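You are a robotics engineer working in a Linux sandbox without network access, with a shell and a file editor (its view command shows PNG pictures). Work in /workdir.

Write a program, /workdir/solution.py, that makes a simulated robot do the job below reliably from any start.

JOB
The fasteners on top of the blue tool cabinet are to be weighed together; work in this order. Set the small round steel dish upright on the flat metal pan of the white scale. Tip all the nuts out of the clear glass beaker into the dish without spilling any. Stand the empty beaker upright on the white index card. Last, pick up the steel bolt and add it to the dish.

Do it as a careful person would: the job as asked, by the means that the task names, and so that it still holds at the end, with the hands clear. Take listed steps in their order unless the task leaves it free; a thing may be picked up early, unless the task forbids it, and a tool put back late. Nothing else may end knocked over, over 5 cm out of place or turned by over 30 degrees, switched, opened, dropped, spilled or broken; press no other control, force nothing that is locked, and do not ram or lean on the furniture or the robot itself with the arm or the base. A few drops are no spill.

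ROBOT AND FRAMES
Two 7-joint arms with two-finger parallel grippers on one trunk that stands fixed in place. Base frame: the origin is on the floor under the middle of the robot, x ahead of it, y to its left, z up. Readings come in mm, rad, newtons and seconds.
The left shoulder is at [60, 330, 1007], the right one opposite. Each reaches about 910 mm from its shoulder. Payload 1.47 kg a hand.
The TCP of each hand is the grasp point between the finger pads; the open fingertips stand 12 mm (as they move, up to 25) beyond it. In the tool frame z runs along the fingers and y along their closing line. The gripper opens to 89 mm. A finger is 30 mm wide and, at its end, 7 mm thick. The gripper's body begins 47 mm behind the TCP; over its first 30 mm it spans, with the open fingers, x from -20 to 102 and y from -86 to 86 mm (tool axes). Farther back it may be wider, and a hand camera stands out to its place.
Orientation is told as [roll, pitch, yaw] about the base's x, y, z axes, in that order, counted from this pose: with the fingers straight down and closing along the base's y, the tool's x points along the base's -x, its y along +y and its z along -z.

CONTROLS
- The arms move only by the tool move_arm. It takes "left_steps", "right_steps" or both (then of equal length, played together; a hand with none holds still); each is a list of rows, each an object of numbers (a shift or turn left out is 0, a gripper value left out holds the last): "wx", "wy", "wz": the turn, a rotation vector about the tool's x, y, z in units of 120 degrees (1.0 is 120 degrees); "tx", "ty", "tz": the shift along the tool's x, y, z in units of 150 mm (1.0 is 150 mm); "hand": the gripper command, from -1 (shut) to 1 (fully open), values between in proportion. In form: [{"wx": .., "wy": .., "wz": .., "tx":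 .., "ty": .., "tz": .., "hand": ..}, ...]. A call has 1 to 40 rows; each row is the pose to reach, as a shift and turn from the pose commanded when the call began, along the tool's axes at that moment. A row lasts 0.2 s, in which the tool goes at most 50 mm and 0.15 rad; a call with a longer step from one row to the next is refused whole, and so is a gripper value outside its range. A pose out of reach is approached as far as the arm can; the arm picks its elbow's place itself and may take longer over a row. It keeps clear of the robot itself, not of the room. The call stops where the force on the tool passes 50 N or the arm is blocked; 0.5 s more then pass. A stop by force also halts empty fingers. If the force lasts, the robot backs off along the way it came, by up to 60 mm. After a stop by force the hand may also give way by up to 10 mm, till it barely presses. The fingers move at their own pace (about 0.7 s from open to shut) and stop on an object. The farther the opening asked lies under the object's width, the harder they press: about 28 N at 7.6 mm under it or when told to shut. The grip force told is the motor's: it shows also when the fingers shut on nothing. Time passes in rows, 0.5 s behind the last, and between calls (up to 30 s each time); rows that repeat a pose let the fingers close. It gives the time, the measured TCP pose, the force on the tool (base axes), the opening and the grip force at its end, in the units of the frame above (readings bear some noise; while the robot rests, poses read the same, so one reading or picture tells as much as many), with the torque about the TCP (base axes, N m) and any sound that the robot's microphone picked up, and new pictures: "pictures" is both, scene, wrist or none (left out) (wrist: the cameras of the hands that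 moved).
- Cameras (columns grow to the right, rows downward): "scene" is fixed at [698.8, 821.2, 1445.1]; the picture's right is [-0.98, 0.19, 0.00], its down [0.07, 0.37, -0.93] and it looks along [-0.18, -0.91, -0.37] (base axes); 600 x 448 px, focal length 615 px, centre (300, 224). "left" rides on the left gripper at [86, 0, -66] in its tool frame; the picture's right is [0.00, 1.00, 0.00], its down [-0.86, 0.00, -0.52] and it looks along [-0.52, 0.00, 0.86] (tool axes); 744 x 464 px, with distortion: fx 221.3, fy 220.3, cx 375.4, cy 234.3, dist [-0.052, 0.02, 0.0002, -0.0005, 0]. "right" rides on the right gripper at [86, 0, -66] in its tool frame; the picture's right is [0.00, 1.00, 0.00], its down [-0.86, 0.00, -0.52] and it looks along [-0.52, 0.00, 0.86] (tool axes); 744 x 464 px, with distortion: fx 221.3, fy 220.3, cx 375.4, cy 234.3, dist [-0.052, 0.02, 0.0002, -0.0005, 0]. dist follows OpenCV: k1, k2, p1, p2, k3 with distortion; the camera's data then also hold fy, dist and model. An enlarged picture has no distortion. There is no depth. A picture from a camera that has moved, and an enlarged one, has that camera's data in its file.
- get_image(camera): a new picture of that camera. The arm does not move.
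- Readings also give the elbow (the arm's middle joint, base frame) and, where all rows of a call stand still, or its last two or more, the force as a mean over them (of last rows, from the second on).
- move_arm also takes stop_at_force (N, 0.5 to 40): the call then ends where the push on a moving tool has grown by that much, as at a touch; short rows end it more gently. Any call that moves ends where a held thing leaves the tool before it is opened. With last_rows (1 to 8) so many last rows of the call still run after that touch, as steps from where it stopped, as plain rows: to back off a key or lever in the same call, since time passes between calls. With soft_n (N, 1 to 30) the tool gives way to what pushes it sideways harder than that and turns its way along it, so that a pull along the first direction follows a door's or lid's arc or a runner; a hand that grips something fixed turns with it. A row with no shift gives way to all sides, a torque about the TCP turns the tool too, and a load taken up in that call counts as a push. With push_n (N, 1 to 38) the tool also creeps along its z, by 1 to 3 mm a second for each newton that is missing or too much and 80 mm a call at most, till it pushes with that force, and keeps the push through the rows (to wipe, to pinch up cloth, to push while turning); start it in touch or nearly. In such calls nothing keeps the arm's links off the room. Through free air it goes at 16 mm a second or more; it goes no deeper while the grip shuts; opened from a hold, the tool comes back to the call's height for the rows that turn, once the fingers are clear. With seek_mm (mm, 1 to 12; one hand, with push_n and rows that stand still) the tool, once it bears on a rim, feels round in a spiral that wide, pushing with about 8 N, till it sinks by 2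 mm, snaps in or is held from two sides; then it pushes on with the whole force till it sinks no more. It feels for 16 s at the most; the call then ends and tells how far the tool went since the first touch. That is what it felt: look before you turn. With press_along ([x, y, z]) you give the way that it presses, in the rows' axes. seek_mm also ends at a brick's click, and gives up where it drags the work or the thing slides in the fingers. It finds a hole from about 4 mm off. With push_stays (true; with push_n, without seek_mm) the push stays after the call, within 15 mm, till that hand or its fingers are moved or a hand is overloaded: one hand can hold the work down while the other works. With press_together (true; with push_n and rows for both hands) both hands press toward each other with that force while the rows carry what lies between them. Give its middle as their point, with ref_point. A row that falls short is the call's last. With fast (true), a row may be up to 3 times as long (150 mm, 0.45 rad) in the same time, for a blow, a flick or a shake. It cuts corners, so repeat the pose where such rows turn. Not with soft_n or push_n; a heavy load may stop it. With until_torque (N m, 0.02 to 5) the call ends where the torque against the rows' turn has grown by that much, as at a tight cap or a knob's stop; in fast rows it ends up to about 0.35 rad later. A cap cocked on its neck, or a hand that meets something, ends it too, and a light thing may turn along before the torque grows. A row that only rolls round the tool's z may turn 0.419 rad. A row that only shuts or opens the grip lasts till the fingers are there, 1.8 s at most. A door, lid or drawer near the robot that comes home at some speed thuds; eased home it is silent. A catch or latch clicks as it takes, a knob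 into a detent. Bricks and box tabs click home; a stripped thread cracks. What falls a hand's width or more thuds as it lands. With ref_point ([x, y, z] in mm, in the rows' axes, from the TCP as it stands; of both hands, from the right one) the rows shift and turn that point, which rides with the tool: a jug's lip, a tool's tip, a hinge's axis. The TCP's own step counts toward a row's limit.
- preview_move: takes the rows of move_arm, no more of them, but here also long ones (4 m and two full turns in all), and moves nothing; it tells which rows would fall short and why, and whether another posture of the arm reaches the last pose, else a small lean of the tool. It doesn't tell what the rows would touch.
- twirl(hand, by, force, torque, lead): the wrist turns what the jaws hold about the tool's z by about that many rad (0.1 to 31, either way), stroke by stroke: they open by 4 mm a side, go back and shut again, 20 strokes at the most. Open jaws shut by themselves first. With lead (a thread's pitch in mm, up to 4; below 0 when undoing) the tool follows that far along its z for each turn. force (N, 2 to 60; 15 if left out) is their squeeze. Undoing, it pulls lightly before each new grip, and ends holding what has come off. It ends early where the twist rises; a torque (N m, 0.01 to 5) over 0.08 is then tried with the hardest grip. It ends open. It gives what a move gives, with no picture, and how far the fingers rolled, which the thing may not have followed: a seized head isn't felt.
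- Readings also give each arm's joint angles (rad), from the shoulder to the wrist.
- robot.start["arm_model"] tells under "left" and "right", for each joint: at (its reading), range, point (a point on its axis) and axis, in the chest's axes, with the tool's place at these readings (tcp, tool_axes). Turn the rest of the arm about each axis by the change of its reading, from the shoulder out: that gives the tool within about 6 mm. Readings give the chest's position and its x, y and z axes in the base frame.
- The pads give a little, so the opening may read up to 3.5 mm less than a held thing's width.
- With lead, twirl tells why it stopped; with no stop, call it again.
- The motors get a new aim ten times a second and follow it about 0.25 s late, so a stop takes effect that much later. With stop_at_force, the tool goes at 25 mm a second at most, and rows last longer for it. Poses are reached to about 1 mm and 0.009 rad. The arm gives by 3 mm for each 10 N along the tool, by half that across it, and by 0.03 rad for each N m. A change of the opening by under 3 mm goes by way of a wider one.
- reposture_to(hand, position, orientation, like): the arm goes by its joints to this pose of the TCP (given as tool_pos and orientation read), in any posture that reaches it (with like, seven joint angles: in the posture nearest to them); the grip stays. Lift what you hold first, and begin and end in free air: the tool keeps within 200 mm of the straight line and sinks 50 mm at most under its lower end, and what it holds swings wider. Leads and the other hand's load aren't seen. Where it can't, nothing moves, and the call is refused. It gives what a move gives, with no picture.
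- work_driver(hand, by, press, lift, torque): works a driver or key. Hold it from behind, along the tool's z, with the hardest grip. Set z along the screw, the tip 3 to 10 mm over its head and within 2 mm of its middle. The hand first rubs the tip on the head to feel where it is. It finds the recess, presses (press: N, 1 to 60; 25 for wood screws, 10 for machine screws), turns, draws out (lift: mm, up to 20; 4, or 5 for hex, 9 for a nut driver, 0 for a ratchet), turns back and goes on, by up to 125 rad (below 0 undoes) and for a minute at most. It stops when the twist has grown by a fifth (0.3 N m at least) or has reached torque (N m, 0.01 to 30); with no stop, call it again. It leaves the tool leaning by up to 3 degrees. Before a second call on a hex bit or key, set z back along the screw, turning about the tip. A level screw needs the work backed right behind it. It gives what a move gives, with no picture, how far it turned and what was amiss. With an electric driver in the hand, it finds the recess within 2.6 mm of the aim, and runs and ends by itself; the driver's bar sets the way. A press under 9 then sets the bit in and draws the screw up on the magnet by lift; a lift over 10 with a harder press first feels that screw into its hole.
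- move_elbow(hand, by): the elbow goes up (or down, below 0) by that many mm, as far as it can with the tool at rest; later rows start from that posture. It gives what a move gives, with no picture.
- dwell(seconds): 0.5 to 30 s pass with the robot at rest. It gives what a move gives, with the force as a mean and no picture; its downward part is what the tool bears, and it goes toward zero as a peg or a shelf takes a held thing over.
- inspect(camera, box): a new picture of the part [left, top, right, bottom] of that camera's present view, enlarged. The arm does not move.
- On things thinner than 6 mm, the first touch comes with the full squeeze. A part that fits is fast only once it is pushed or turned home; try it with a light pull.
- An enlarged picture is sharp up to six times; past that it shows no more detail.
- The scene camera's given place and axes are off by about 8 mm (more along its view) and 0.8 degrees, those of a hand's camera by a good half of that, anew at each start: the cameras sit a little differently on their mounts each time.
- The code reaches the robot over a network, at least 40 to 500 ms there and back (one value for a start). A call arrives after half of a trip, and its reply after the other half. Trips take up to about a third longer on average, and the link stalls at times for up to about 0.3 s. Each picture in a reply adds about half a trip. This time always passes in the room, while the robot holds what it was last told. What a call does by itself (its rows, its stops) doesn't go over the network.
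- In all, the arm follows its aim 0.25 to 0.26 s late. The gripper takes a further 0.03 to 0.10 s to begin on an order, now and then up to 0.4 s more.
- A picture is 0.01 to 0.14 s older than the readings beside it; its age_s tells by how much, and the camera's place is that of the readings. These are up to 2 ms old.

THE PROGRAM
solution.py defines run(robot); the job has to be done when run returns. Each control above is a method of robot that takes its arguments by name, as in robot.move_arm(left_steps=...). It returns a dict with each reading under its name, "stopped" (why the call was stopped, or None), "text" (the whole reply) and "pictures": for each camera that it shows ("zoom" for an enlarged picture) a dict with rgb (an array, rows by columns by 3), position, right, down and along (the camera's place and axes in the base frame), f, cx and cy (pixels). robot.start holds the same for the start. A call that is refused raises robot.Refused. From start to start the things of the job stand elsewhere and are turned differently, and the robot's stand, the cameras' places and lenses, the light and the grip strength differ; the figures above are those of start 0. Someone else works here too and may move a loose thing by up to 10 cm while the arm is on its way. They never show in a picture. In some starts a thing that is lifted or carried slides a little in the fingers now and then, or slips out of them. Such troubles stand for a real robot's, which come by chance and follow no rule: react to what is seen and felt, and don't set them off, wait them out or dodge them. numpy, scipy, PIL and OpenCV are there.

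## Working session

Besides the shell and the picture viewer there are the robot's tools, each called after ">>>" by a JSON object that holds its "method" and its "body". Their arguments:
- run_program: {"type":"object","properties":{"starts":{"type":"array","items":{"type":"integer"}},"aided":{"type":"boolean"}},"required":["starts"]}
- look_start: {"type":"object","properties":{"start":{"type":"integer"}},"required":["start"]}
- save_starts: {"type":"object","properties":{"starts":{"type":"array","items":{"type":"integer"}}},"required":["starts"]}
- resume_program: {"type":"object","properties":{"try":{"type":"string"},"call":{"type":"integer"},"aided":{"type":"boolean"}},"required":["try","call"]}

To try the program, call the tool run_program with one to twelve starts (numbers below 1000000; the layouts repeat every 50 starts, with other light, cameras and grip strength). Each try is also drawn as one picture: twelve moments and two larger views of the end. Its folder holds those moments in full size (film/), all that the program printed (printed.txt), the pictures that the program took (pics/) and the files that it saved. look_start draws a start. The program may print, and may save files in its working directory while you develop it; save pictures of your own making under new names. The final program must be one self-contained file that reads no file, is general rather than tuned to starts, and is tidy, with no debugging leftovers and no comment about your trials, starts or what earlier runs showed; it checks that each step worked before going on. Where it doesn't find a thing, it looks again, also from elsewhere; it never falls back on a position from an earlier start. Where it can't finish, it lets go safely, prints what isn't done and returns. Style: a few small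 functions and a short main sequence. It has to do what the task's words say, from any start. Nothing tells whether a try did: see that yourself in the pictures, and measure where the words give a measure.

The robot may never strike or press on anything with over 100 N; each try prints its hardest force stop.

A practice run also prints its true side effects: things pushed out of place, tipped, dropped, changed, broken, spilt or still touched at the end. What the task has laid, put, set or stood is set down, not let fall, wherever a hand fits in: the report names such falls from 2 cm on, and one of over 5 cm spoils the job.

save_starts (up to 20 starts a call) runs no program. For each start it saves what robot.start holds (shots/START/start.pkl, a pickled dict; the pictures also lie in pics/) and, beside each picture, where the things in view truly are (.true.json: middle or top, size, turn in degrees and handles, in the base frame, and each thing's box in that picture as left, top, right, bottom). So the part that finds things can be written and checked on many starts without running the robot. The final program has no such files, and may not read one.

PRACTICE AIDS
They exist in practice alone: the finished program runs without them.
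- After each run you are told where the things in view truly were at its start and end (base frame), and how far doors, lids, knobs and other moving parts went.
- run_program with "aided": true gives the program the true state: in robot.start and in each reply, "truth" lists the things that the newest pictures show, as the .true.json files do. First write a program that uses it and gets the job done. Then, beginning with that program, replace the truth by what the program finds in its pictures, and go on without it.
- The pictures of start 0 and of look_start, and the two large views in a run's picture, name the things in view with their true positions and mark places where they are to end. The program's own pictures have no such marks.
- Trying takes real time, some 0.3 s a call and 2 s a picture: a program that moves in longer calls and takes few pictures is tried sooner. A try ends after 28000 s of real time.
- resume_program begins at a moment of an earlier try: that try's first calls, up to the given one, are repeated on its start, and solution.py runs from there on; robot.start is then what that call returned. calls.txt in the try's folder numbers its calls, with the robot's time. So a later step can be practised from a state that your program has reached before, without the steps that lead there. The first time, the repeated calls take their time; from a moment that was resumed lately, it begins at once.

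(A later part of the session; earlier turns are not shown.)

View /tmp/scene1.png

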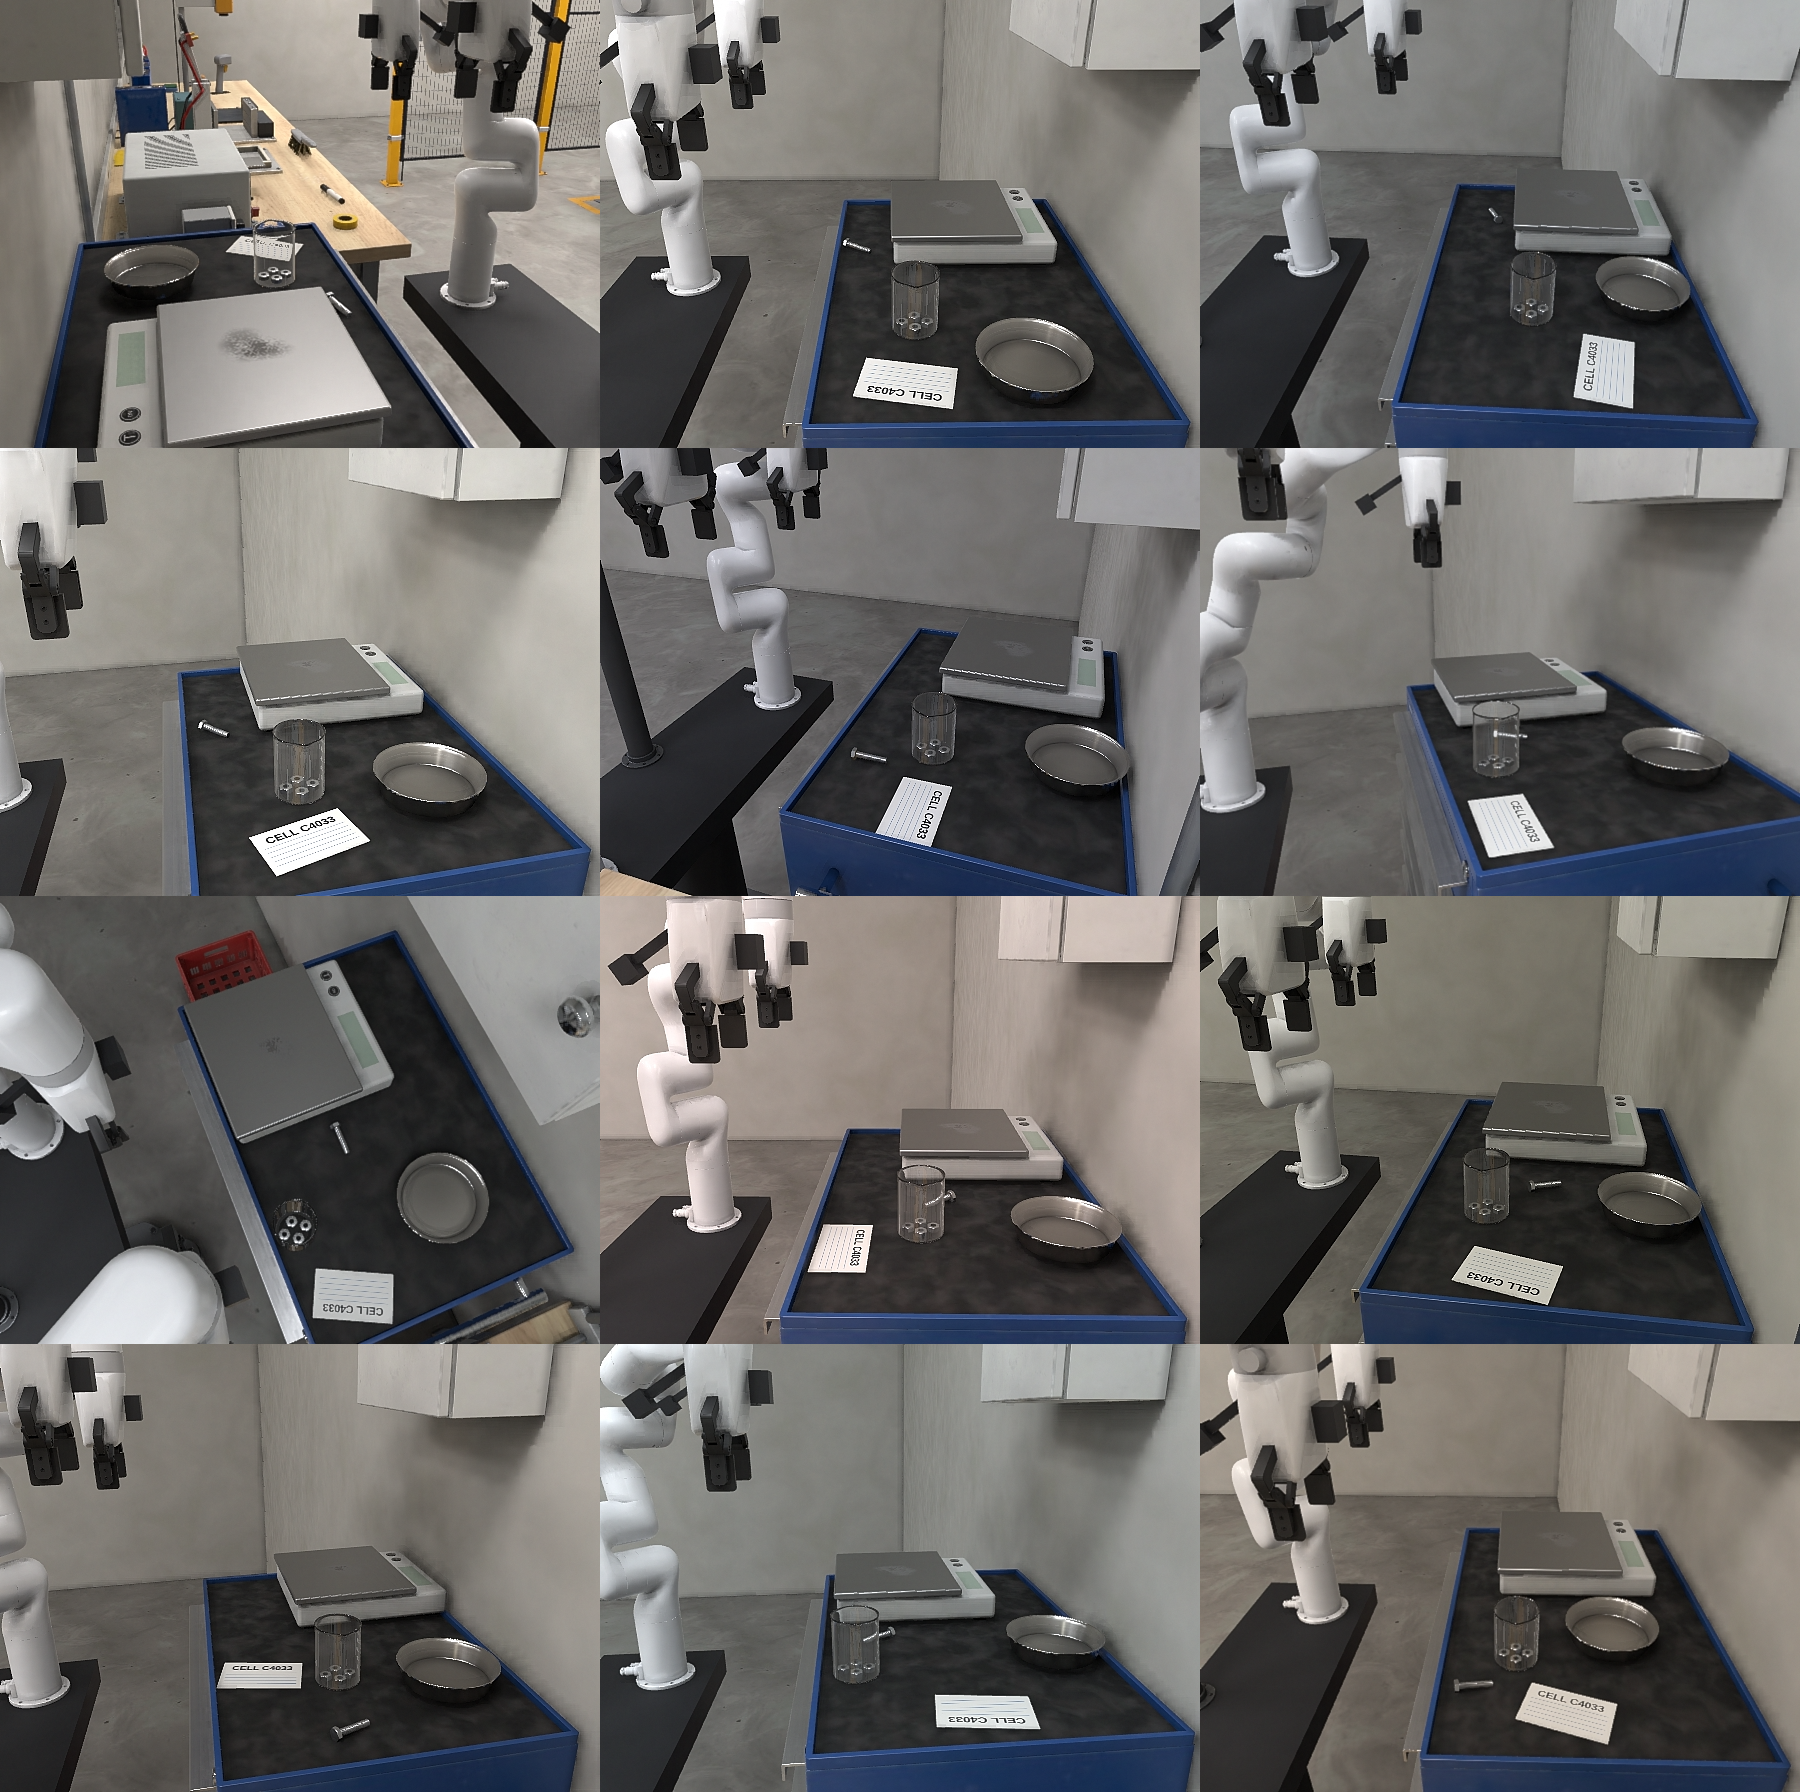

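```bash
cd /workdir; cat > dev/base.py <<'E'
import numpy as np, cv2, pickle, time
from scipy.spatial.transform import Rotation as Rot, Slerp
np.set_printoptions(precision=1, suppress=True, linewidth=160)
DOWN = np.diag([-1., 1., -1.])
def unit(v): v=np.asarray(v,float); return v/np.linalg.norm(v)
def rot(axis,deg): return Rot.from_rotvec(unit(axis)*np.radians(deg)).as_matrix()
X,Y,Z=np.eye(3)
class Bot:
    def __init__(s,robot): s.r=robot; s.last=robot.start; s.n=0; s.log=[]
    def pose(s,h):
        return np.array(s.last[h+'_tool_pos'],float), Rot.from_euler('xyz',s.last[h+'_orientation']).as_matrix()@DOWN
    def rows(s,h,way,mm=40,rad=0.12,grip=None,fine=True):
        p0,R0=s.pose(h); p,R=p0,R0; rows=[]
        for q,Q in way:
            q=np.asarray(q,float)
            w=Rot.from_matrix(R.T@Q).as_rotvec()
            n=max(1,int(np.ceil(max(np.linalg.norm(q-p)/mm,np.linalg.norm(w)/rad)))) if fine else 1
            for i in range(1,n+1):
                pi=p+(q-p)*i/n; Ri=R@Rot.from_rotvec(w*i/n).as_matrix()
                rows.append((pi,Ri))
            p,R=q,Q
        return rows
    def enc(s,h,poses,grip=None):
        p0,R0=s.pose(h); out=[]
        for p,R in poses:
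            t=R0.T@(p-p0)/150; w=Rot.from_matrix(R0.T@R).as_rotvec()/np.radians(120)
            d=dict(zip(('tx','ty','tz','wx','wy','wz'),map(float,(*t,*w))))
            if grip is not None: d['hand']=grip/44.5-1
            out.append(d)
        return out
    def move(s,h,way,mm=40,rad=0.12,grip=None,say=False,**kw):
        rows=s.rows(h,way,mm,rad)
        for i in range(0,len(rows),40):
            s.last=s.r.move_arm(**{h+'_steps':s.enc(h,rows[i:i+40],grip)},**kw)
            if s.last['stopped']: print('STOP',s.last['stopped']); break
        p,R=s.pose(h)
        print('move',h,'t',s.last['clock'],p,'err',p-way[-1][0],'%.1f deg'%np.degrees(Rot.from_matrix(R.T@way[-1][1]).magnitude()),'F',s.last[h+'_contact_force'],'T',s.last[h+'_wrist_torque'],'w',s.last[h+'_gripper_width'],s.last[h+'_grip_force'],'q',s.last[h+'_joint angles'],'el',s.last[h+'_elbow'])
        if say: print(s.last['text'])
        return s.last
    def grip(s,h,w,n=1,**kw):
        s.last=s.r.move_arm(**{h+'_steps':[{'hand':w/44.5-1}]*n},**kw)
        print('grip',w,'->',s.last[h+'_gripper_width'],s.last[h+'_grip_force'],'F',s.last[h+'_contact_force'],'T',s.last[h+'_wrist_torque'],s.last['stopped'])
        return s.last
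    def snap(s,cam,box=None,name=''):
        r=s.r.inspect(camera=cam,box=list(box)) if box is not None else s.r.get_image(camera=cam)
        p=list(r['pictures'].values())[0]
        s.log.append(dict(name=name,cam=cam,pic=p,poses={h:s.pose(h) for h in('left','right')},truth=r.get('truth'),w={h:s.last[h+'_gripper_width'] for h in('left','right')}))
        return r
    def save(s): pickle.dump(s.log,open('log.pkl','wb'))
def things(r): 
    t=r['truth']
    if isinstance(t,dict): t=t['things']
    return {x['name']:x for x in t}
E
cat > dev/e1.py <<'E'
def run(robot):
    b=Bot(robot)
    print(robot.start.keys()); print(robot.start['truth'])
    T=things(robot.start)
    r=b.snap('scene',(0,0,300,224)); print(r['text']); print({k:v for k,v in r['pictures']['zoom'].items() if k!='rgb'}, r['pictures']['zoom']['rgb'].shape, r.keys())
    r=b.snap('scene',(350,220,550,370)); 
    r=b.snap('right',(300,200,500,360)); print(r['text']); print({k:v for k,v in r['pictures']['zoom'].items() if k!='rgb'}, r['pictures']['zoom']['rgb'].shape)
    b.move('left',[([300,330,1263],DOWN)],say=True)
    b.move('right',[([520,-150,1200],DOWN)])
    b.snap('scene',(100,0,460,270))
    b.snap('right')
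    b.move('right',[([520,-150,1200],rot(Z,90)@DOWN)])
    b.snap('scene',(100,0,460,270))
    b.grip('right',0)
    b.snap('scene',(100,0,460,270))
    b.snap('right')
    b.grip('right',89)
    b.move('right',[([600,-60,1200],DOWN)])
    b.snap('right')
    b.snap('right',(0,0,744,464))
    b.snap('right',(250,60,500,300))
    r=robot.preview_move(right_steps=b.enc('right',[(np.array([700,0,1100.]),DOWN),(np.array([800,0,1100.]),DOWN),(np.array([700,200,1100.]),rot(Y,-60)@DOWN)])); print(r)
    r=robot.preview_move(right_steps=b.enc('right',[(np.array([500,0,1100.]),DOWN)])); print(r)
    r=robot.dwell(seconds=1); print(r['text'])
    b.save()
E
cat dev/base.py dev/e1.py > solution.py
```

```text
(no output)
```

>>> {"method": "run_program", "body": {"starts": [1], "aided": true}}

```text
start 1: the program ran to its end; ended at 23 s after 20 calls; force stops 0; side effects: none; picture: runs/003_start1/film.png
truly, at the start (base frame, mm): steel parts dish middle [760.0, -27.0, 981.0], turned 134.0 degrees; bench scale pan top [681.0, 240.0, 1030.0], turned -90.0 degrees; lab beaker middle [601.0, -62.0, 1007.0], turned 90.0 degrees; card top [499.0, -148.0, 962.0], turned 87.0 degrees; bolt middle [519.0, 75.0, 969.0], turned -128.0 degrees; nut dish top [760.0, -27.0, 974.0], turned 134.0 degrees; index card middle [499.0, -148.0, 961.0], turned -89.0 degrees
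truly, at the end (base frame, mm): steel parts dish middle [760.0, -27.0, 981.0], turned 134.0 degrees; bench scale pan top [681.0, 240.0, 1030.0], turned -90.0 degrees; lab beaker middle [601.0, -62.0, 1007.0], turned 90.0 degrees; nut middle [601.0, -45.0, 968.0], turned 90.0 degrees; nut middle [620.0, -60.0, 968.0], turned 90.0 degrees; card top [499.0, -148.0, 962.0], turned 87.0 degrees; bolt middle [519.0, 75.0, 969.0], turned -128.0 degrees; nut dish top [760.0, -27.0, 974.0], turned 134.0 degrees; index card middle [499.0, -148.0, 961.0], turned -89.0 degrees; top tool cabinet drawer middle [569.0, 70.0, 872.0], slid to 0.0 (shut 0.0, open 375.0); cell tester plug middle [586.0, -395.0, 916.0], turned -90.0 degrees; bench scale middle [713.0, 240.0, 995.0], turned 90.0 degrees
truly, parts that move: top tool cabinet drawer slides from 0 (shut) to 375 (open) mm: 0 at the start, 0 to 0 on the way, 0 at the end
ures': {}}
{'stopped': None, 'text': 'every row is in reach', 'every row is in reach': '', 'truth': [{'name': 'steel parts dish', 'centre': [760.0, -27.0, 981.0], 'size': [150.0, 146.0, 42.0], 'yaw': 134.0, 'tilt': 0, 'foot_top_z': [960.0, 1002.0]}, {'name': 'bench scale pan', 'top': [681.0, 240.0, 1030.0], 'size': [250.0, 220.0], 'yaw': -90.0}, {'name': 'lab beaker', 'centre': [601.0, -62.0, 1007.0], 'size': [75.0, 71.0, 95.0], 'yaw': 90.0, 'tilt': 0, 'foot_top_z': [960.0, 1055.0]}, {'name': 'nut', 'centre': [601.0, -45.0, 968.0], 'size': [19.0, 16.0, 8.0], 'yaw': 90.0, 'tilt': 0, 'foot_top_z': [964.0, 972.0]}, {'name': 'nut', 'centre': [620.0, -60.0, 968.0], 'size': [19.0, 16.0, 8.0], 'yaw': 90.0, 'tilt': 0, 'foot_top_z': [964.0, 972.0]}, {'name': 'card', 'top': [499.0, -148.0, 962.0], 'size': [120.0, 70.0], 'yaw': 87.0}, {'name': 'bolt', 'centre': [519.0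, 75.0, 969.0], 'size': [58.0, 20.0, 17.0], 'yaw': -128.0, 'tilt': 0, 'foot_top_z': [960.0, 977.0]}, {'name': 'nut dish', 'top': [760.0, -27.0, 974.0], 'size': [94.0, 94.0], 'yaw': 134.0}, {'name': 'index card', 'centre': [499.0, -148.0, 961.0], 'size': [127.0, 76.0, 2.0], 'yaw': -89.0, 'tilt': 0, 'foot_top_z': [960.0, 962.0]}, {'name': 'top tool cabinet drawer', 'centre': [569.0, 70.0, 872.0], 'handles': [[406.0, 70.0, 912.0]], 'moves': 'slides', 'axis': [-1.0, 0.0, 0.0], 'now': 0.0, 'shut_open': [0.0, 375.0]}, {'name': 'cell tester plug', 'centre': [586.0, -395.0, 916.0], 'size': [36.0, 40.0, 43.0], 'yaw': -90.0, 'tilt': 90, 'foot_top_z': [896.0, 936.0]}, {'name': 'bench scale', 'centre': [713.0, 240.0, 995.0], 'size': [270.0, 295.0, 70.0], 'yaw': 90.0, 'tilt': 0, 'foot_top_z': [960.0, 1030.0]}], 'pictures': {}}
clock: 22.8
left_tool_pos: [297.0, 328.7, 1262.3]
left_orientation: [0.0, 0.0, 0.0]
left_contact_force: [0.8, -0.1, 0.8]
left_mean force: [-0.14, 0.15, -0.14]
left_wrist_torque: [0.05, 0.01, -0.01]
left_gripper_width: 88.8
left_grip_force: 0.1
left_joint angles: [0.574, -0.592, -0.265, 1.644, -0.168, 2.068, -2.869]
left_elbow: [-36.7, 409.0, 1277.0]
right_tool_pos: [562.2, -100.7, 1199.1]
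right_orientation: [0.004, -0.003, 0.415]
right_contact_force: [0.2, 0.3, -0.5]
right_mean force: [-0.06, -0.19, 0.35]
right_wrist_torque: [0.02, 0.0, 0.01]
right_gripper_width: 88.9
right_grip_force: 0.0
right_joint angles: [0.18, 0.901, 2.063, 0.391, -1.721, 2.365, -2.873]
right_elbow: [261.8, -247.4, 1208.4]
chest position: [0.1, -0.1, 1007.1]
chest axes: [[1.0, 0.0, 0.0], [0.0, 1.0, 0.0], [0.0, 0.0, 1.0]]
```

```bash
cd /workdir; ls runs/003_start1 runs/003_start1/pics; cat runs/003_start1/calls.txt; cut -c1-700 runs/003_start1/printed.txt
```

```text
runs/003_start1:
calls.txt
film
film.png
log.pkl
pics
printed.txt
solution.py

runs/003_start1/pics:
000_left.json
000_left.png
000_right.json
000_right.png
000_scene.json
000_scene.png
001_zoom.json
001_zoom.png
002_zoom.json
002_zoom.png
003_zoom.json
003_zoom.png
007_zoom.json
007_zoom.png
008_right.json
008_right.png
010_zoom.json
010_zoom.png
013_zoom.json
013_zoom.png
014_right.json
014_right.png
018_right.json
018_right.png
019_zoom.json
019_zoom.png
020_zoom.json
020_zoom.png
1 0.3 s inspect
2 0.9 s inspect
3 1.4 s inspect
4 3.8 s move_arm
5 5.6 s move_arm
6 6.0 s inspect
7 6.6 s get_image
8 10.6 s move_arm
9 11.1 s inspect
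10 13.7 s move_arm
11 14.1 s inspect
12 14.7 s get_image
13 16.5 s move_arm
14 18.4 s move_arm
15 18.8 s get_image
16 19.4 s inspect
17 19.9 s inspect
18 20.5 s preview_move
19 20.9 s preview_move
20 22.8 s dwell
dict_keys(['stopped', 'text', 'clock', 'left_tool_pos', 'left_orientation', 'left_contact_force', 'left_wrist_torque', 'left_gripper_width', 'left_grip_force', 'left_joint angles', 'left_elbow', 'right_tool_pos', 'right_orientation', 'right_contact_force', 'right_wrist_torque', 'right_gripper_width', 'right_grip_force', 'right_joint angles', 'right_elbow', 'chest position', 'chest axes', 'truth', 'pictures', 'arm_model'])
[{'name': 'steel parts dish', 'centre': [760.0, -27.0, 981.0], 'size': [150.0, 146.0, 42.0], 'yaw': 134.0, 'tilt': 0, 'foot_top_z': [960.0, 1002.0]}, {'name': 'bench scale pan', 'top': [681.0, 240.0, 1030.0], 'size': [250.0, 220.0], 'yaw': -90.0}, {'name': 'lab beaker', 'centre': [601.0, -62.0, 1007.0], 'size': [75.0, 71.0, 95.0], 'yaw': 90.0, 'tilt': 0, 'foot_top_z': [960.0, 1055.0]}, {'name': 'card', 'top': [499.0, -148.0, 962.0], 'size': [120.0, 70.0], 'yaw': 87.0}, {'name': 'bolt', 'centre': [519.0, 75.0, 969.0], 'size': [58.0, 20.0, 17.0], 'yaw': -128.0, 'tilt': 0, 'foot_top_z': [960.0, 977.0]}, {'name': 'nut dish', 'top': [760.0, -27.0, 974.0], 'size': [94.0, 94.0], 'yaw': 134.0}, {'na
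2.00 times; it has an f, cx and cy of its own
{'position': array([ 430.6, -690.2, 1480.4]), 'right': array([ 1. , -0.1,  0. ]), 'down': array([-0.1, -0.5, -0.9]), 'along': array([ 0.1,  0.9, -0.5]), 'f': 1064.0, 'cx': 600.0, 'cy': 448.0, 'age_s': 0.041} (448, 600, 3) dict_keys(['stopped', 'text', '2.00 times; it has an f, cx and cy of its own', 'truth', 'pictures'])
2.80 times; it has an f, cx and cy of its own
{'position': array([ 266.1, -168.9, 1329.2]), 'right': array([ 0.,  1., -0.]), 'down': array([0.9, 0. , 0.5]), 'along': array([ 0.5, -0. , -0.9]), 'f': 620.4, 'cx': 300.1, 'cy': 98.1, 'age_s': 0.049} (462, 744, 3)
move left t 3.8 [ 297.   329.1 1262.1] err [-3.  -0.9 -0.9] 0.2 deg F [-0.7, 0.2, -0.1] T [0.04, 0.0, 0.01] w 88.8 0.1 q [0.574, -0.593, -0.269, 1.644, -0.166, 2.068, -2.873] el [-36.3, 409.1, 1280.0]
clock: 3.8
left_tool_pos: [297.0, 329.1, 1262.1]
left_orientation: [-0.003, 0.0, 0.0]
left_contact_force: [-0.7, 0.2, -0.1]
left_wrist_torque: [0.04, 0.0, 0.01]
left_gripper_width: 88.8
left_grip_force: 0.1
left_joint angles: [0.574, -0.593, -0.269, 1.644, -0.166, 2.068, -2.873]
left_elbow: [-36.3, 409.1, 1280.0]
right_tool_pos: [353.3, -168.9, 1262.9]
right_orientation: [0.0, 0.0, 0.0]
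right_contact_force: [-0.4, 0.3, 0.4]
right_wrist_torque: [-0.01, -0.01, -0.02]
right_gripper_width: 88.6
right_grip_force: 0.0
right_joint angles: [1.239, -0.319, -0.508, 1.424, -0.168, 1.993, -2.457]
right_elbow: [67.5, -386.3, 1299.6]
left joints allow a turn about the tool's z of: [1.396, -6.283]
chest position: [0.1, -0.2, 1007.1]
chest axes: [[1.0, 0.0, 0.0], [0.0, 1.0, 0.0001], [0.0, -0.0001, 1.0]]
move right t 5.6 [ 522.5 -152.8 1201.7] err [ 2.5 -2.8  1.7] 0.0 deg F [-0.4, -0.2, 0.1] T [-0.01, 0.01, 0.0] w 88.6 0.0 q [0.972, 0.26, -0.799, 1.103, 0.192, 1.85, -2.897] el [148.4, -261.2, 1281.2]
move right t 10.6 [ 517.5 -146.7 1197.9] err [-2.5  3.3 -2.1] 35.4 deg F [-0.3, 0.0, -0.4] T [-0.01, 0.02, -0.01] w 88.6 0.0 q [-0.215, 1.117, 2.403, 1.023, -1.522, 2.492, -3.058] el [306.9, -347.4, 1169.8]
grip 0 -> 0.0 22.9 F [1.0, 0.5, 0.6] T [0.0, 0.03, -0.02] None
grip 89 -> 88.9 0.1 F [0.3, -1.0, 0.4] T [-0.01, 0.01, -0.01] None
move right t 18.4 [ 561.7 -100.6 1199.5] err [-38.3 -40.6  -0.5] 23.7 deg F [0.1, 0.6, 0.5] T [-0.05, -0.04, -0.01] w 88.9 0.1 q [0.182, 0.899, 2.063, 0.387, -1.721, 2.365, -2.873] el [261.8, -247.4, 1208.4]
{'stopped': None, 'text': 'right hand would fall short: row 1, 2, 3 (row 1: the arm is stretched; short by 196.0 mm and 0.419 rad; another posture of the arm reaches the last pose)', 'right hand would fall short': 'row 1, 2, 3 (row 1: the arm is stretched; short by 196.0 mm and 0.419 rad; another posture of the arm reaches the last pose)', 'truth': [{'name': 'steel parts dish', 'centre': [760.0, -27.0, 981.0], 'size': [150.0, 146.0, 42.0], 'yaw': 134.0, 'tilt': 0, 'foot_top_z': [960.0, 1002.0]}, {'name': 'bench scale pan', 'top': [681.0, 240.0, 1030.0], 'size': [250.0, 220.0], 'yaw': -90.0}, {'name': 'lab beaker', 'centre': [601.0, -62.0,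 1007.0], 'size': [75.0, 71.0, 95.0], 'yaw': 90.0, 'ti
{'stopped': None, 'text': 'every row is in reach', 'every row is in reach': '', 'truth': [{'name': 'steel parts dish', 'centre': [760.0, -27.0, 981.0], 'size': [150.0, 146.0, 42.0], 'yaw': 134.0, 'tilt': 0, 'foot_top_z': [960.0, 1002.0]}, {'name': 'bench scale pan', 'top': [681.0, 240.0, 1030.0], 'size': [250.0, 220.0], 'yaw': -90.0}, {'name': 'lab beaker', 'centre': [601.0, -62.0, 1007.0], 'size': [75.0, 71.0, 95.0], 'yaw': 90.0, 'tilt': 0, 'foot_top_z': [960.0, 1055.0]}, {'name': 'nut', 'centre': [601.0, -45.0, 968.0], 'size': [19.0, 16.0, 8.0], 'yaw': 90.0, 'tilt': 0, 'foot_top_z': [964.0, 972.0]}, {'name': 'nut', 'centre': [620.0, -60.0, 968.0], 'size': [19.0, 16.0, 8.0], 'yaw': 90.0, 't
clock: 22.8
left_tool_pos: [297.0, 328.7, 1262.3]
left_orientation: [0.0, 0.0, 0.0]
left_contact_force: [0.8, -0.1, 0.8]
left_mean force: [-0.14, 0.15, -0.14]
left_wrist_torque: [0.05, 0.01, -0.01]
left_gripper_width: 88.8
left_grip_force: 0.1
left_joint angles: [0.574, -0.592, -0.265, 1.644, -0.168, 2.068, -2.869]
left_elbow: [-36.7, 409.0, 1277.0]
right_tool_pos: [562.2, -100.7, 1199.1]
right_orientation: [0.004, -0.003, 0.415]
right_contact_force: [0.2, 0.3, -0.5]
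right_mean force: [-0.06, -0.19, 0.35]
right_wrist_torque: [0.02, 0.0, 0.01]
right_gripper_width: 88.9
right_grip_force: 0.0
right_joint angles: [0.18, 0.901, 2.063, 0.391, -1.721, 2.365, -2.873]
right_elbow: [261.8, -247.4, 1208.4]
chest position: [0.1, -0.1, 1007.1]
chest axes: [[1.0, 0.0, 0.0], [0.0, 1.0, 0.0], [0.0, 0.0, 1.0]]
```

View /workdir/runs/003_start1/film.png

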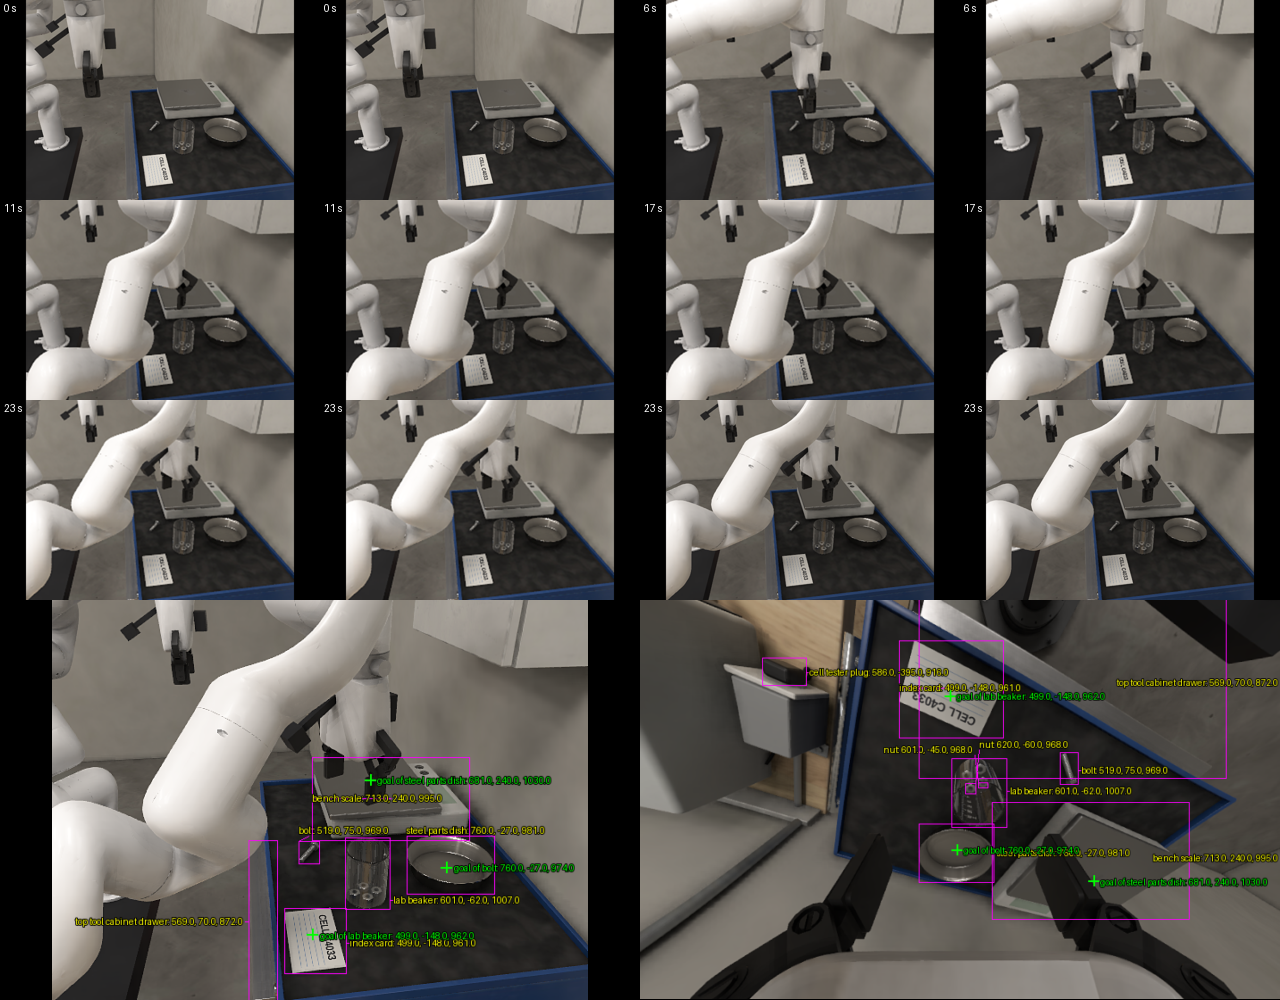

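```bash
cd /workdir; cat > dev/mont.py <<'E'
import sys
from PIL import Image, ImageDraw
def mont(files,out,cols=2,scale=1.0):
    ims=[Image.open(f).convert('RGB') for f in files]
    ims=[i.resize((int(i.width*scale),int(i.height*scale)),Image.LANCZOS) for i in ims]
    w=max(i.width for i in ims);h=max(i.height for i in ims)
    W=Image.new('RGB',(w*cols,h*((len(ims)+cols-1)//cols)))
    for k,i in enumerate(ims):
        ImageDraw.Draw(i).text((3,3),files[k].split('/')[-1],fill=(255,255,0))
        W.paste(i,(w*(k%cols),h*(k//cols)))
    W.save(out)
if __name__=='__main__':
    mont(sys.argv[3:],'/tmp/m.png',int(sys.argv[1]),float(sys.argv[2]))
E
P=runs/003_start1/pics; python3 dev/mont.py 2 1 $P/002_zoom.png $P/007_zoom.png $P/008_right.png $P/014_right.png $P/019_zoom.png $P/020_zoom.png; cat $P/007_zoom.json $P/019_zoom.json $P/020_zoom.json
```

```text
{"position": [430.6, -690.2, 1480.4], "right": [0.9892, -0.1464, 0.0], "down": [-0.068, -0.4597, -0.8855], "along": [0.1297, 0.8759, -0.4647], "f": 882.7, "cx": 333.2, "cy": 371.7, "age_s": 0.042}{"position": [482.5, -136.1, 1265.0], "right": [-0.403, 0.9152, 0.0022], "down": [0.7824, 0.3433, 0.5196], "along": [0.4747, 0.2112, -0.8544], "f": 211.9, "cx": 373.7, "cy": 233.3, "age_s": 0.016}{"position": [482.5, -136.1, 1265.0], "right": [-0.4029, 0.9152, 0.0023], "down": [0.7825, 0.3432, 0.5195], "along": [0.4747, 0.2112, -0.8545], "f": 411.4, "cx": 372.3, "cy": 336.6, "age_s": 0.028}
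```

View /tmp/m.png

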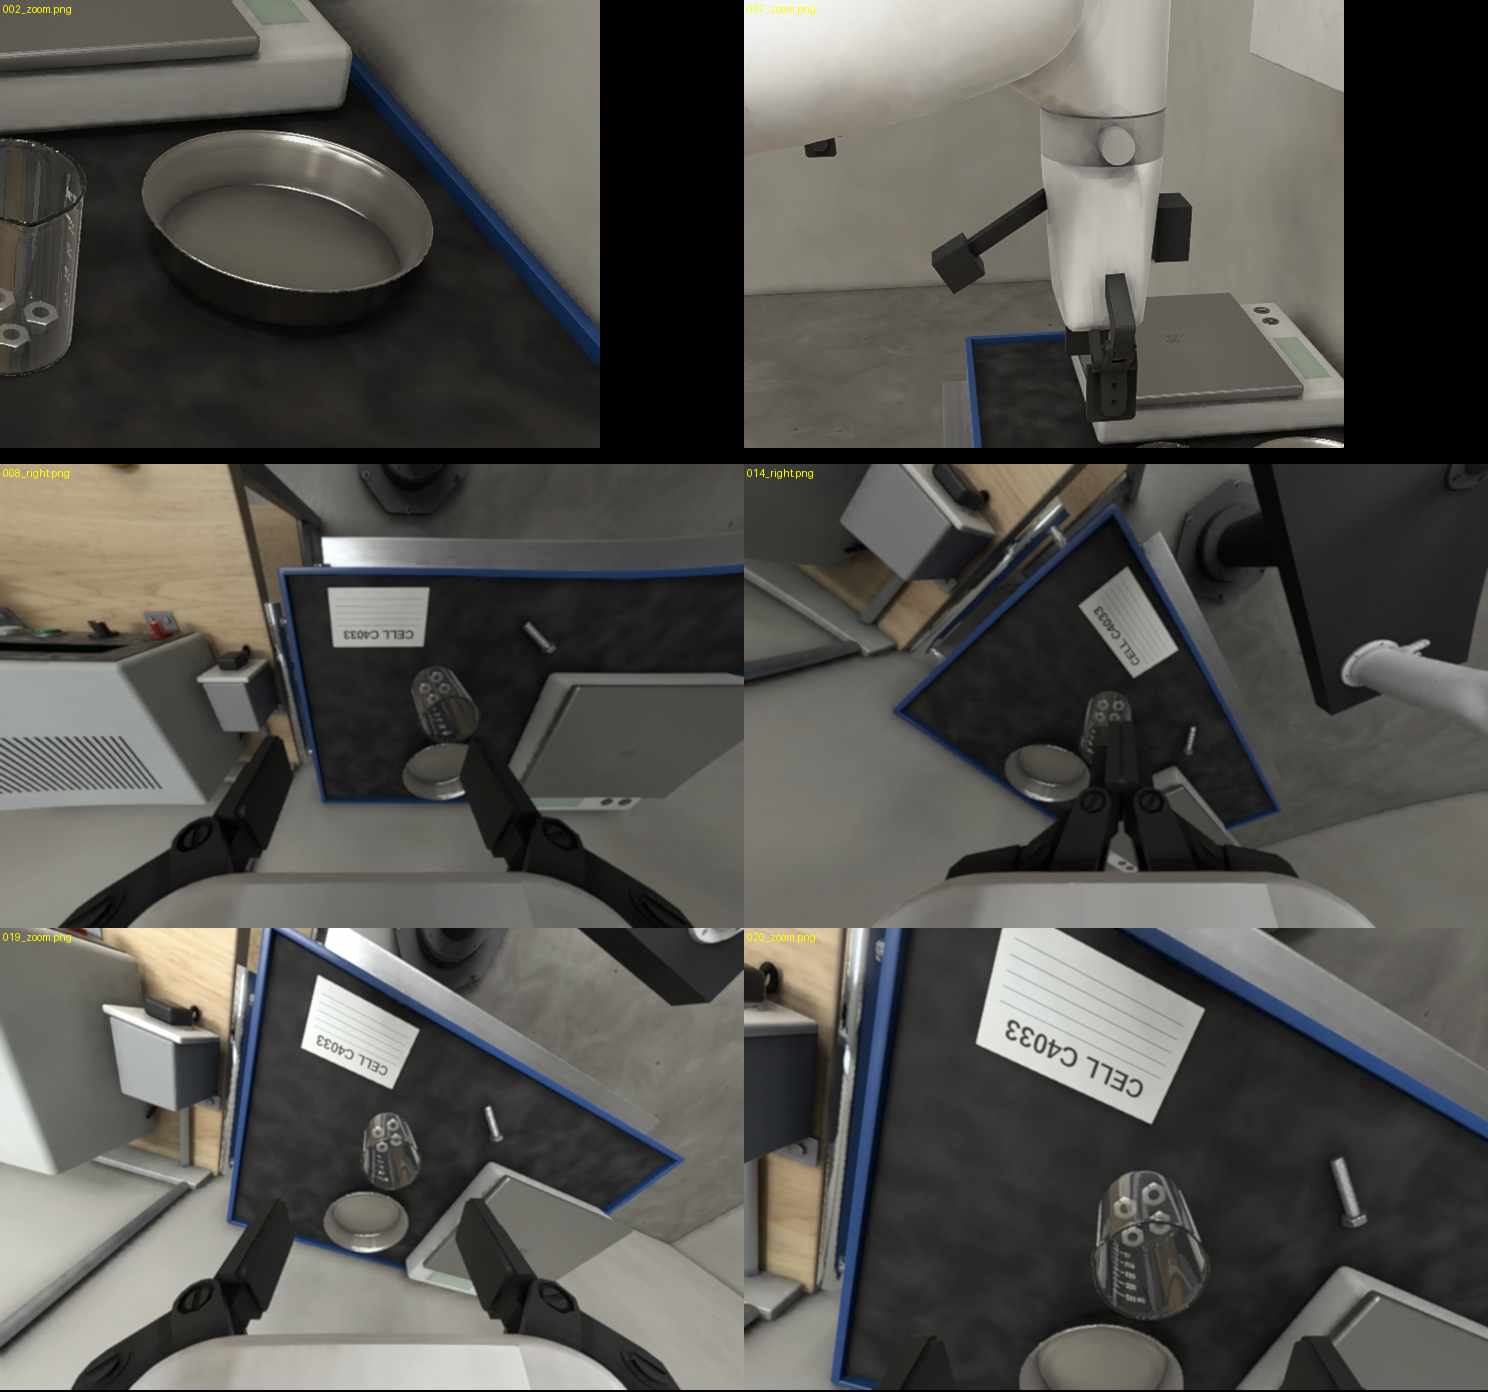

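```bash
cd /workdir; cat > dev/geo.py <<'E'
import json,numpy as np
np.set_printoptions(precision=1,suppress=True,linewidth=150)
def cam(f):
    c=json.load(open(f)); return {k:(np.array(v) if isinstance(v,list) else v) for k,v in c.items()}
def ray(c,u,v): return c['along']+c['right']*(u-c['cx'])/c['f']+c['down']*(v-c['cy'])/c['f']
def hit(c,u,v,ax,val):
    d=ray(c,u,v); return c['position']+d*(val-c['position'][ax])/d[ax]
if __name__=='__main__':
    c=cam('runs/003_start1/pics/007_zoom.json'); tcp=np.array([522.5,-152.8,1201.7])
    for n,u,v,dy in [('tipL',343,418,-50),('tipR',392,418,-50),('padtopL',345,365,-50),('camLeft',188,258,-12),('camBottom',210,293,-12),('camRight',240,268,-12),('camTop',218,235,-12),('stick',300,190,0),('boxTL',412,195,0),('boxTR',448,205,-20),('boxBR',445,260,-20),('boxBL',410,262,-20),('palmL',322,328,-35),('palmR',398,325,-35),('bodyL',304,250,-20),('bodyR',410,250,-20),('flangeL',297,130,0),('flangeR',421,130,0),('knob',372,146,-45),('knuckle',372,280,-55)]:
        p=hit(c,u,v,1,tcp[1]+dy)-tcp; print(n,'tool x',round(-p[0]),'z',round(-p[2]))
    c=cam('runs/003_start1/pics/002_zoom.json')
    for n,u,v,z in [('rimL',142,190,1002),('rimR',433,230,1002),('rimFar',265,130,1002),('rimNear',310,293,1002),('botFar',262,185,963),('botNearOut',310,324,961),('botL',165,218,963),('botR',400,256,963)]:
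        print(n,hit(c,u,v,2,z))
    c=cam('runs/003_start1/pics/007_zoom.json')
    for x in (756,770): print('aid',hit(c,506,53,0,x))
E
python3 dev/geo.py
```

```text
tipL tool x 13 z 14
tipR tool x -19 z 17
padtopL tool x 12 z -24
camLeft tool x 105 z -87
camBottom tool x 93 z -62
camRight tool x 73 z -78
camTop tool x 86 z -101
stick tool x 33 z -123
boxTL tool x -38 z -117
boxTR tool x -57 z -116
boxBR tool x -57 z -79
boxBL tool x -34 z -79
palmL tool x 25 z -44
palmR tool x -24 z -43
bodyL tool x 34 z -91
bodyR tool x -34 z -87
flangeL tool x 34 z -160
flangeR tool x -42 z -158
knob tool x -3 z -160
knuckle tool x -3 z -83
rimL [ 687.3  -13.6 1002. ]
rimR [ 824.   -70.6 1002. ]
rimFar [ 774.9   34.5 1002. ]
rimNear [ 740.7 -110.9 1002. ]
botFar [778.7  36.4 963. ]
botNearOut [757.1 -85.6 961. ]
botL [712.5  12.8 963. ]
botR [827.1 -40.1 963. ]
aid [ 756.   257.5 1344.8]
aid [ 770.   298.3 1339. ]
```

```bash
cd /workdir; cat > dev/vis0.py <<'E'
import json,numpy as np,cv2,pickle
np.set_printoptions(precision=1,suppress=True,linewidth=150)
def project(pic,P):
    d=np.asarray(P,float)-pic['position']
    z=d@pic['along']; z=np.where(z>1,z,np.nan)
    x=d@pic['right']/z; y=d@pic['down']/z
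    k1,k2,p1,p2,k3=pic.get('dist',np.zeros(5))
    r2=x*x+y*y; k=1+r2*(k1+r2*(k2+r2*k3))
    x,y=x*k+2*p1*x*y+p2*(r2+2*x*x), y*k+p1*(r2+2*y*y)+2*p2*x*y
    return np.stack([pic['f']*x+pic['cx'],pic.get('fy',pic['f'])*y+pic['cy']],-1)
def ortho(pic,z,x0,x1,y0,y1,s=1.0):
    xs=np.arange(x0,x1,s); ys=np.arange(y0,y1,s)
    P=np.stack([*np.meshgrid(xs,ys,indexing='ij'),np.full((len(xs),len(ys)),z)],-1)
    uv=np.nan_to_num(project(pic,P),nan=-10).astype(np.float32)
    return cv2.remap(pic['rgb'],uv[...,0],uv[...,1],cv2.INTER_LINEAR)
if __name__=='__main__':
    L=pickle.load(open('runs/003_start1/log.pkl','rb'))
    ims=[]
    for i in (4,9):
        print(L[i]['cam'],L[i]['pic']['f'])
        ims.append(ortho(L[i]['pic'],972,350,1000,-400,500))
    d=pickle.load(open('shots/1/start.pkl','rb'))
    ims.append(ortho(d['left'],972,350,1000,-400,500)); ims.append(ortho(d['scene'],972,350,1000,-400,500))
    cv2.imwrite('/tmp/m.png',np.vstack([np.hstack(ims[:2]),np.hstack(ims[2:])])[...,::-1])
E
python3 dev/vis0.py
```

```text
right 221.3
right 211.9Traceback (most recent call last):
  File "/workdir/dev/vis0.py", line 23, in <module>
    ims.append(ortho(d['left'],972,350,1000,-400,500)); ims.append(ortho(d['scene'],972,350,1000,-400,500))
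                     ~^^^^^^^^
KeyError: 'left'
```

View /tmp/m.png

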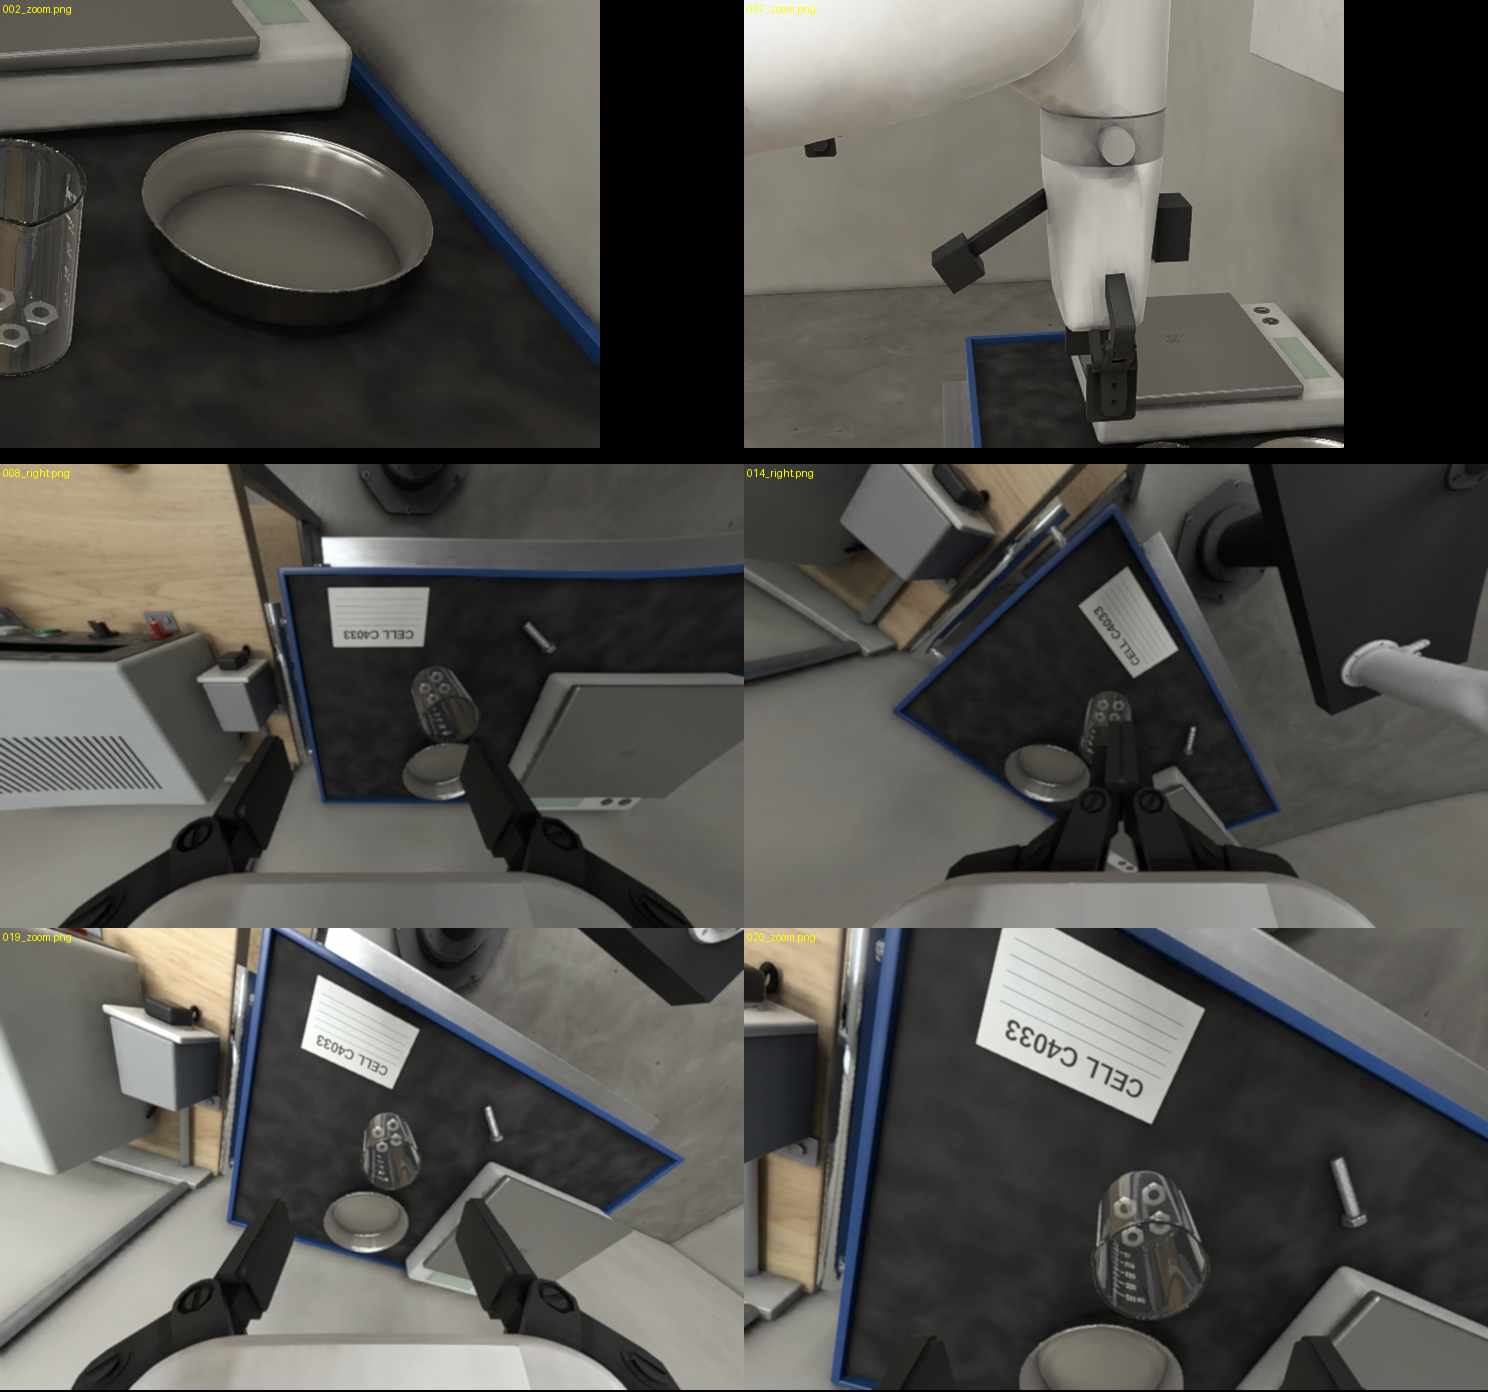

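```bash
cd /workdir; sed -i "s/d=pickle.load(open('shots\/1\/start.pkl','rb'))/d=pickle.load(open('shots\/1\/start.pkl','rb'))['pictures']/" dev/vis0.py; python3 dev/vis0.py
```

```text
right 221.3
right 211.9
```

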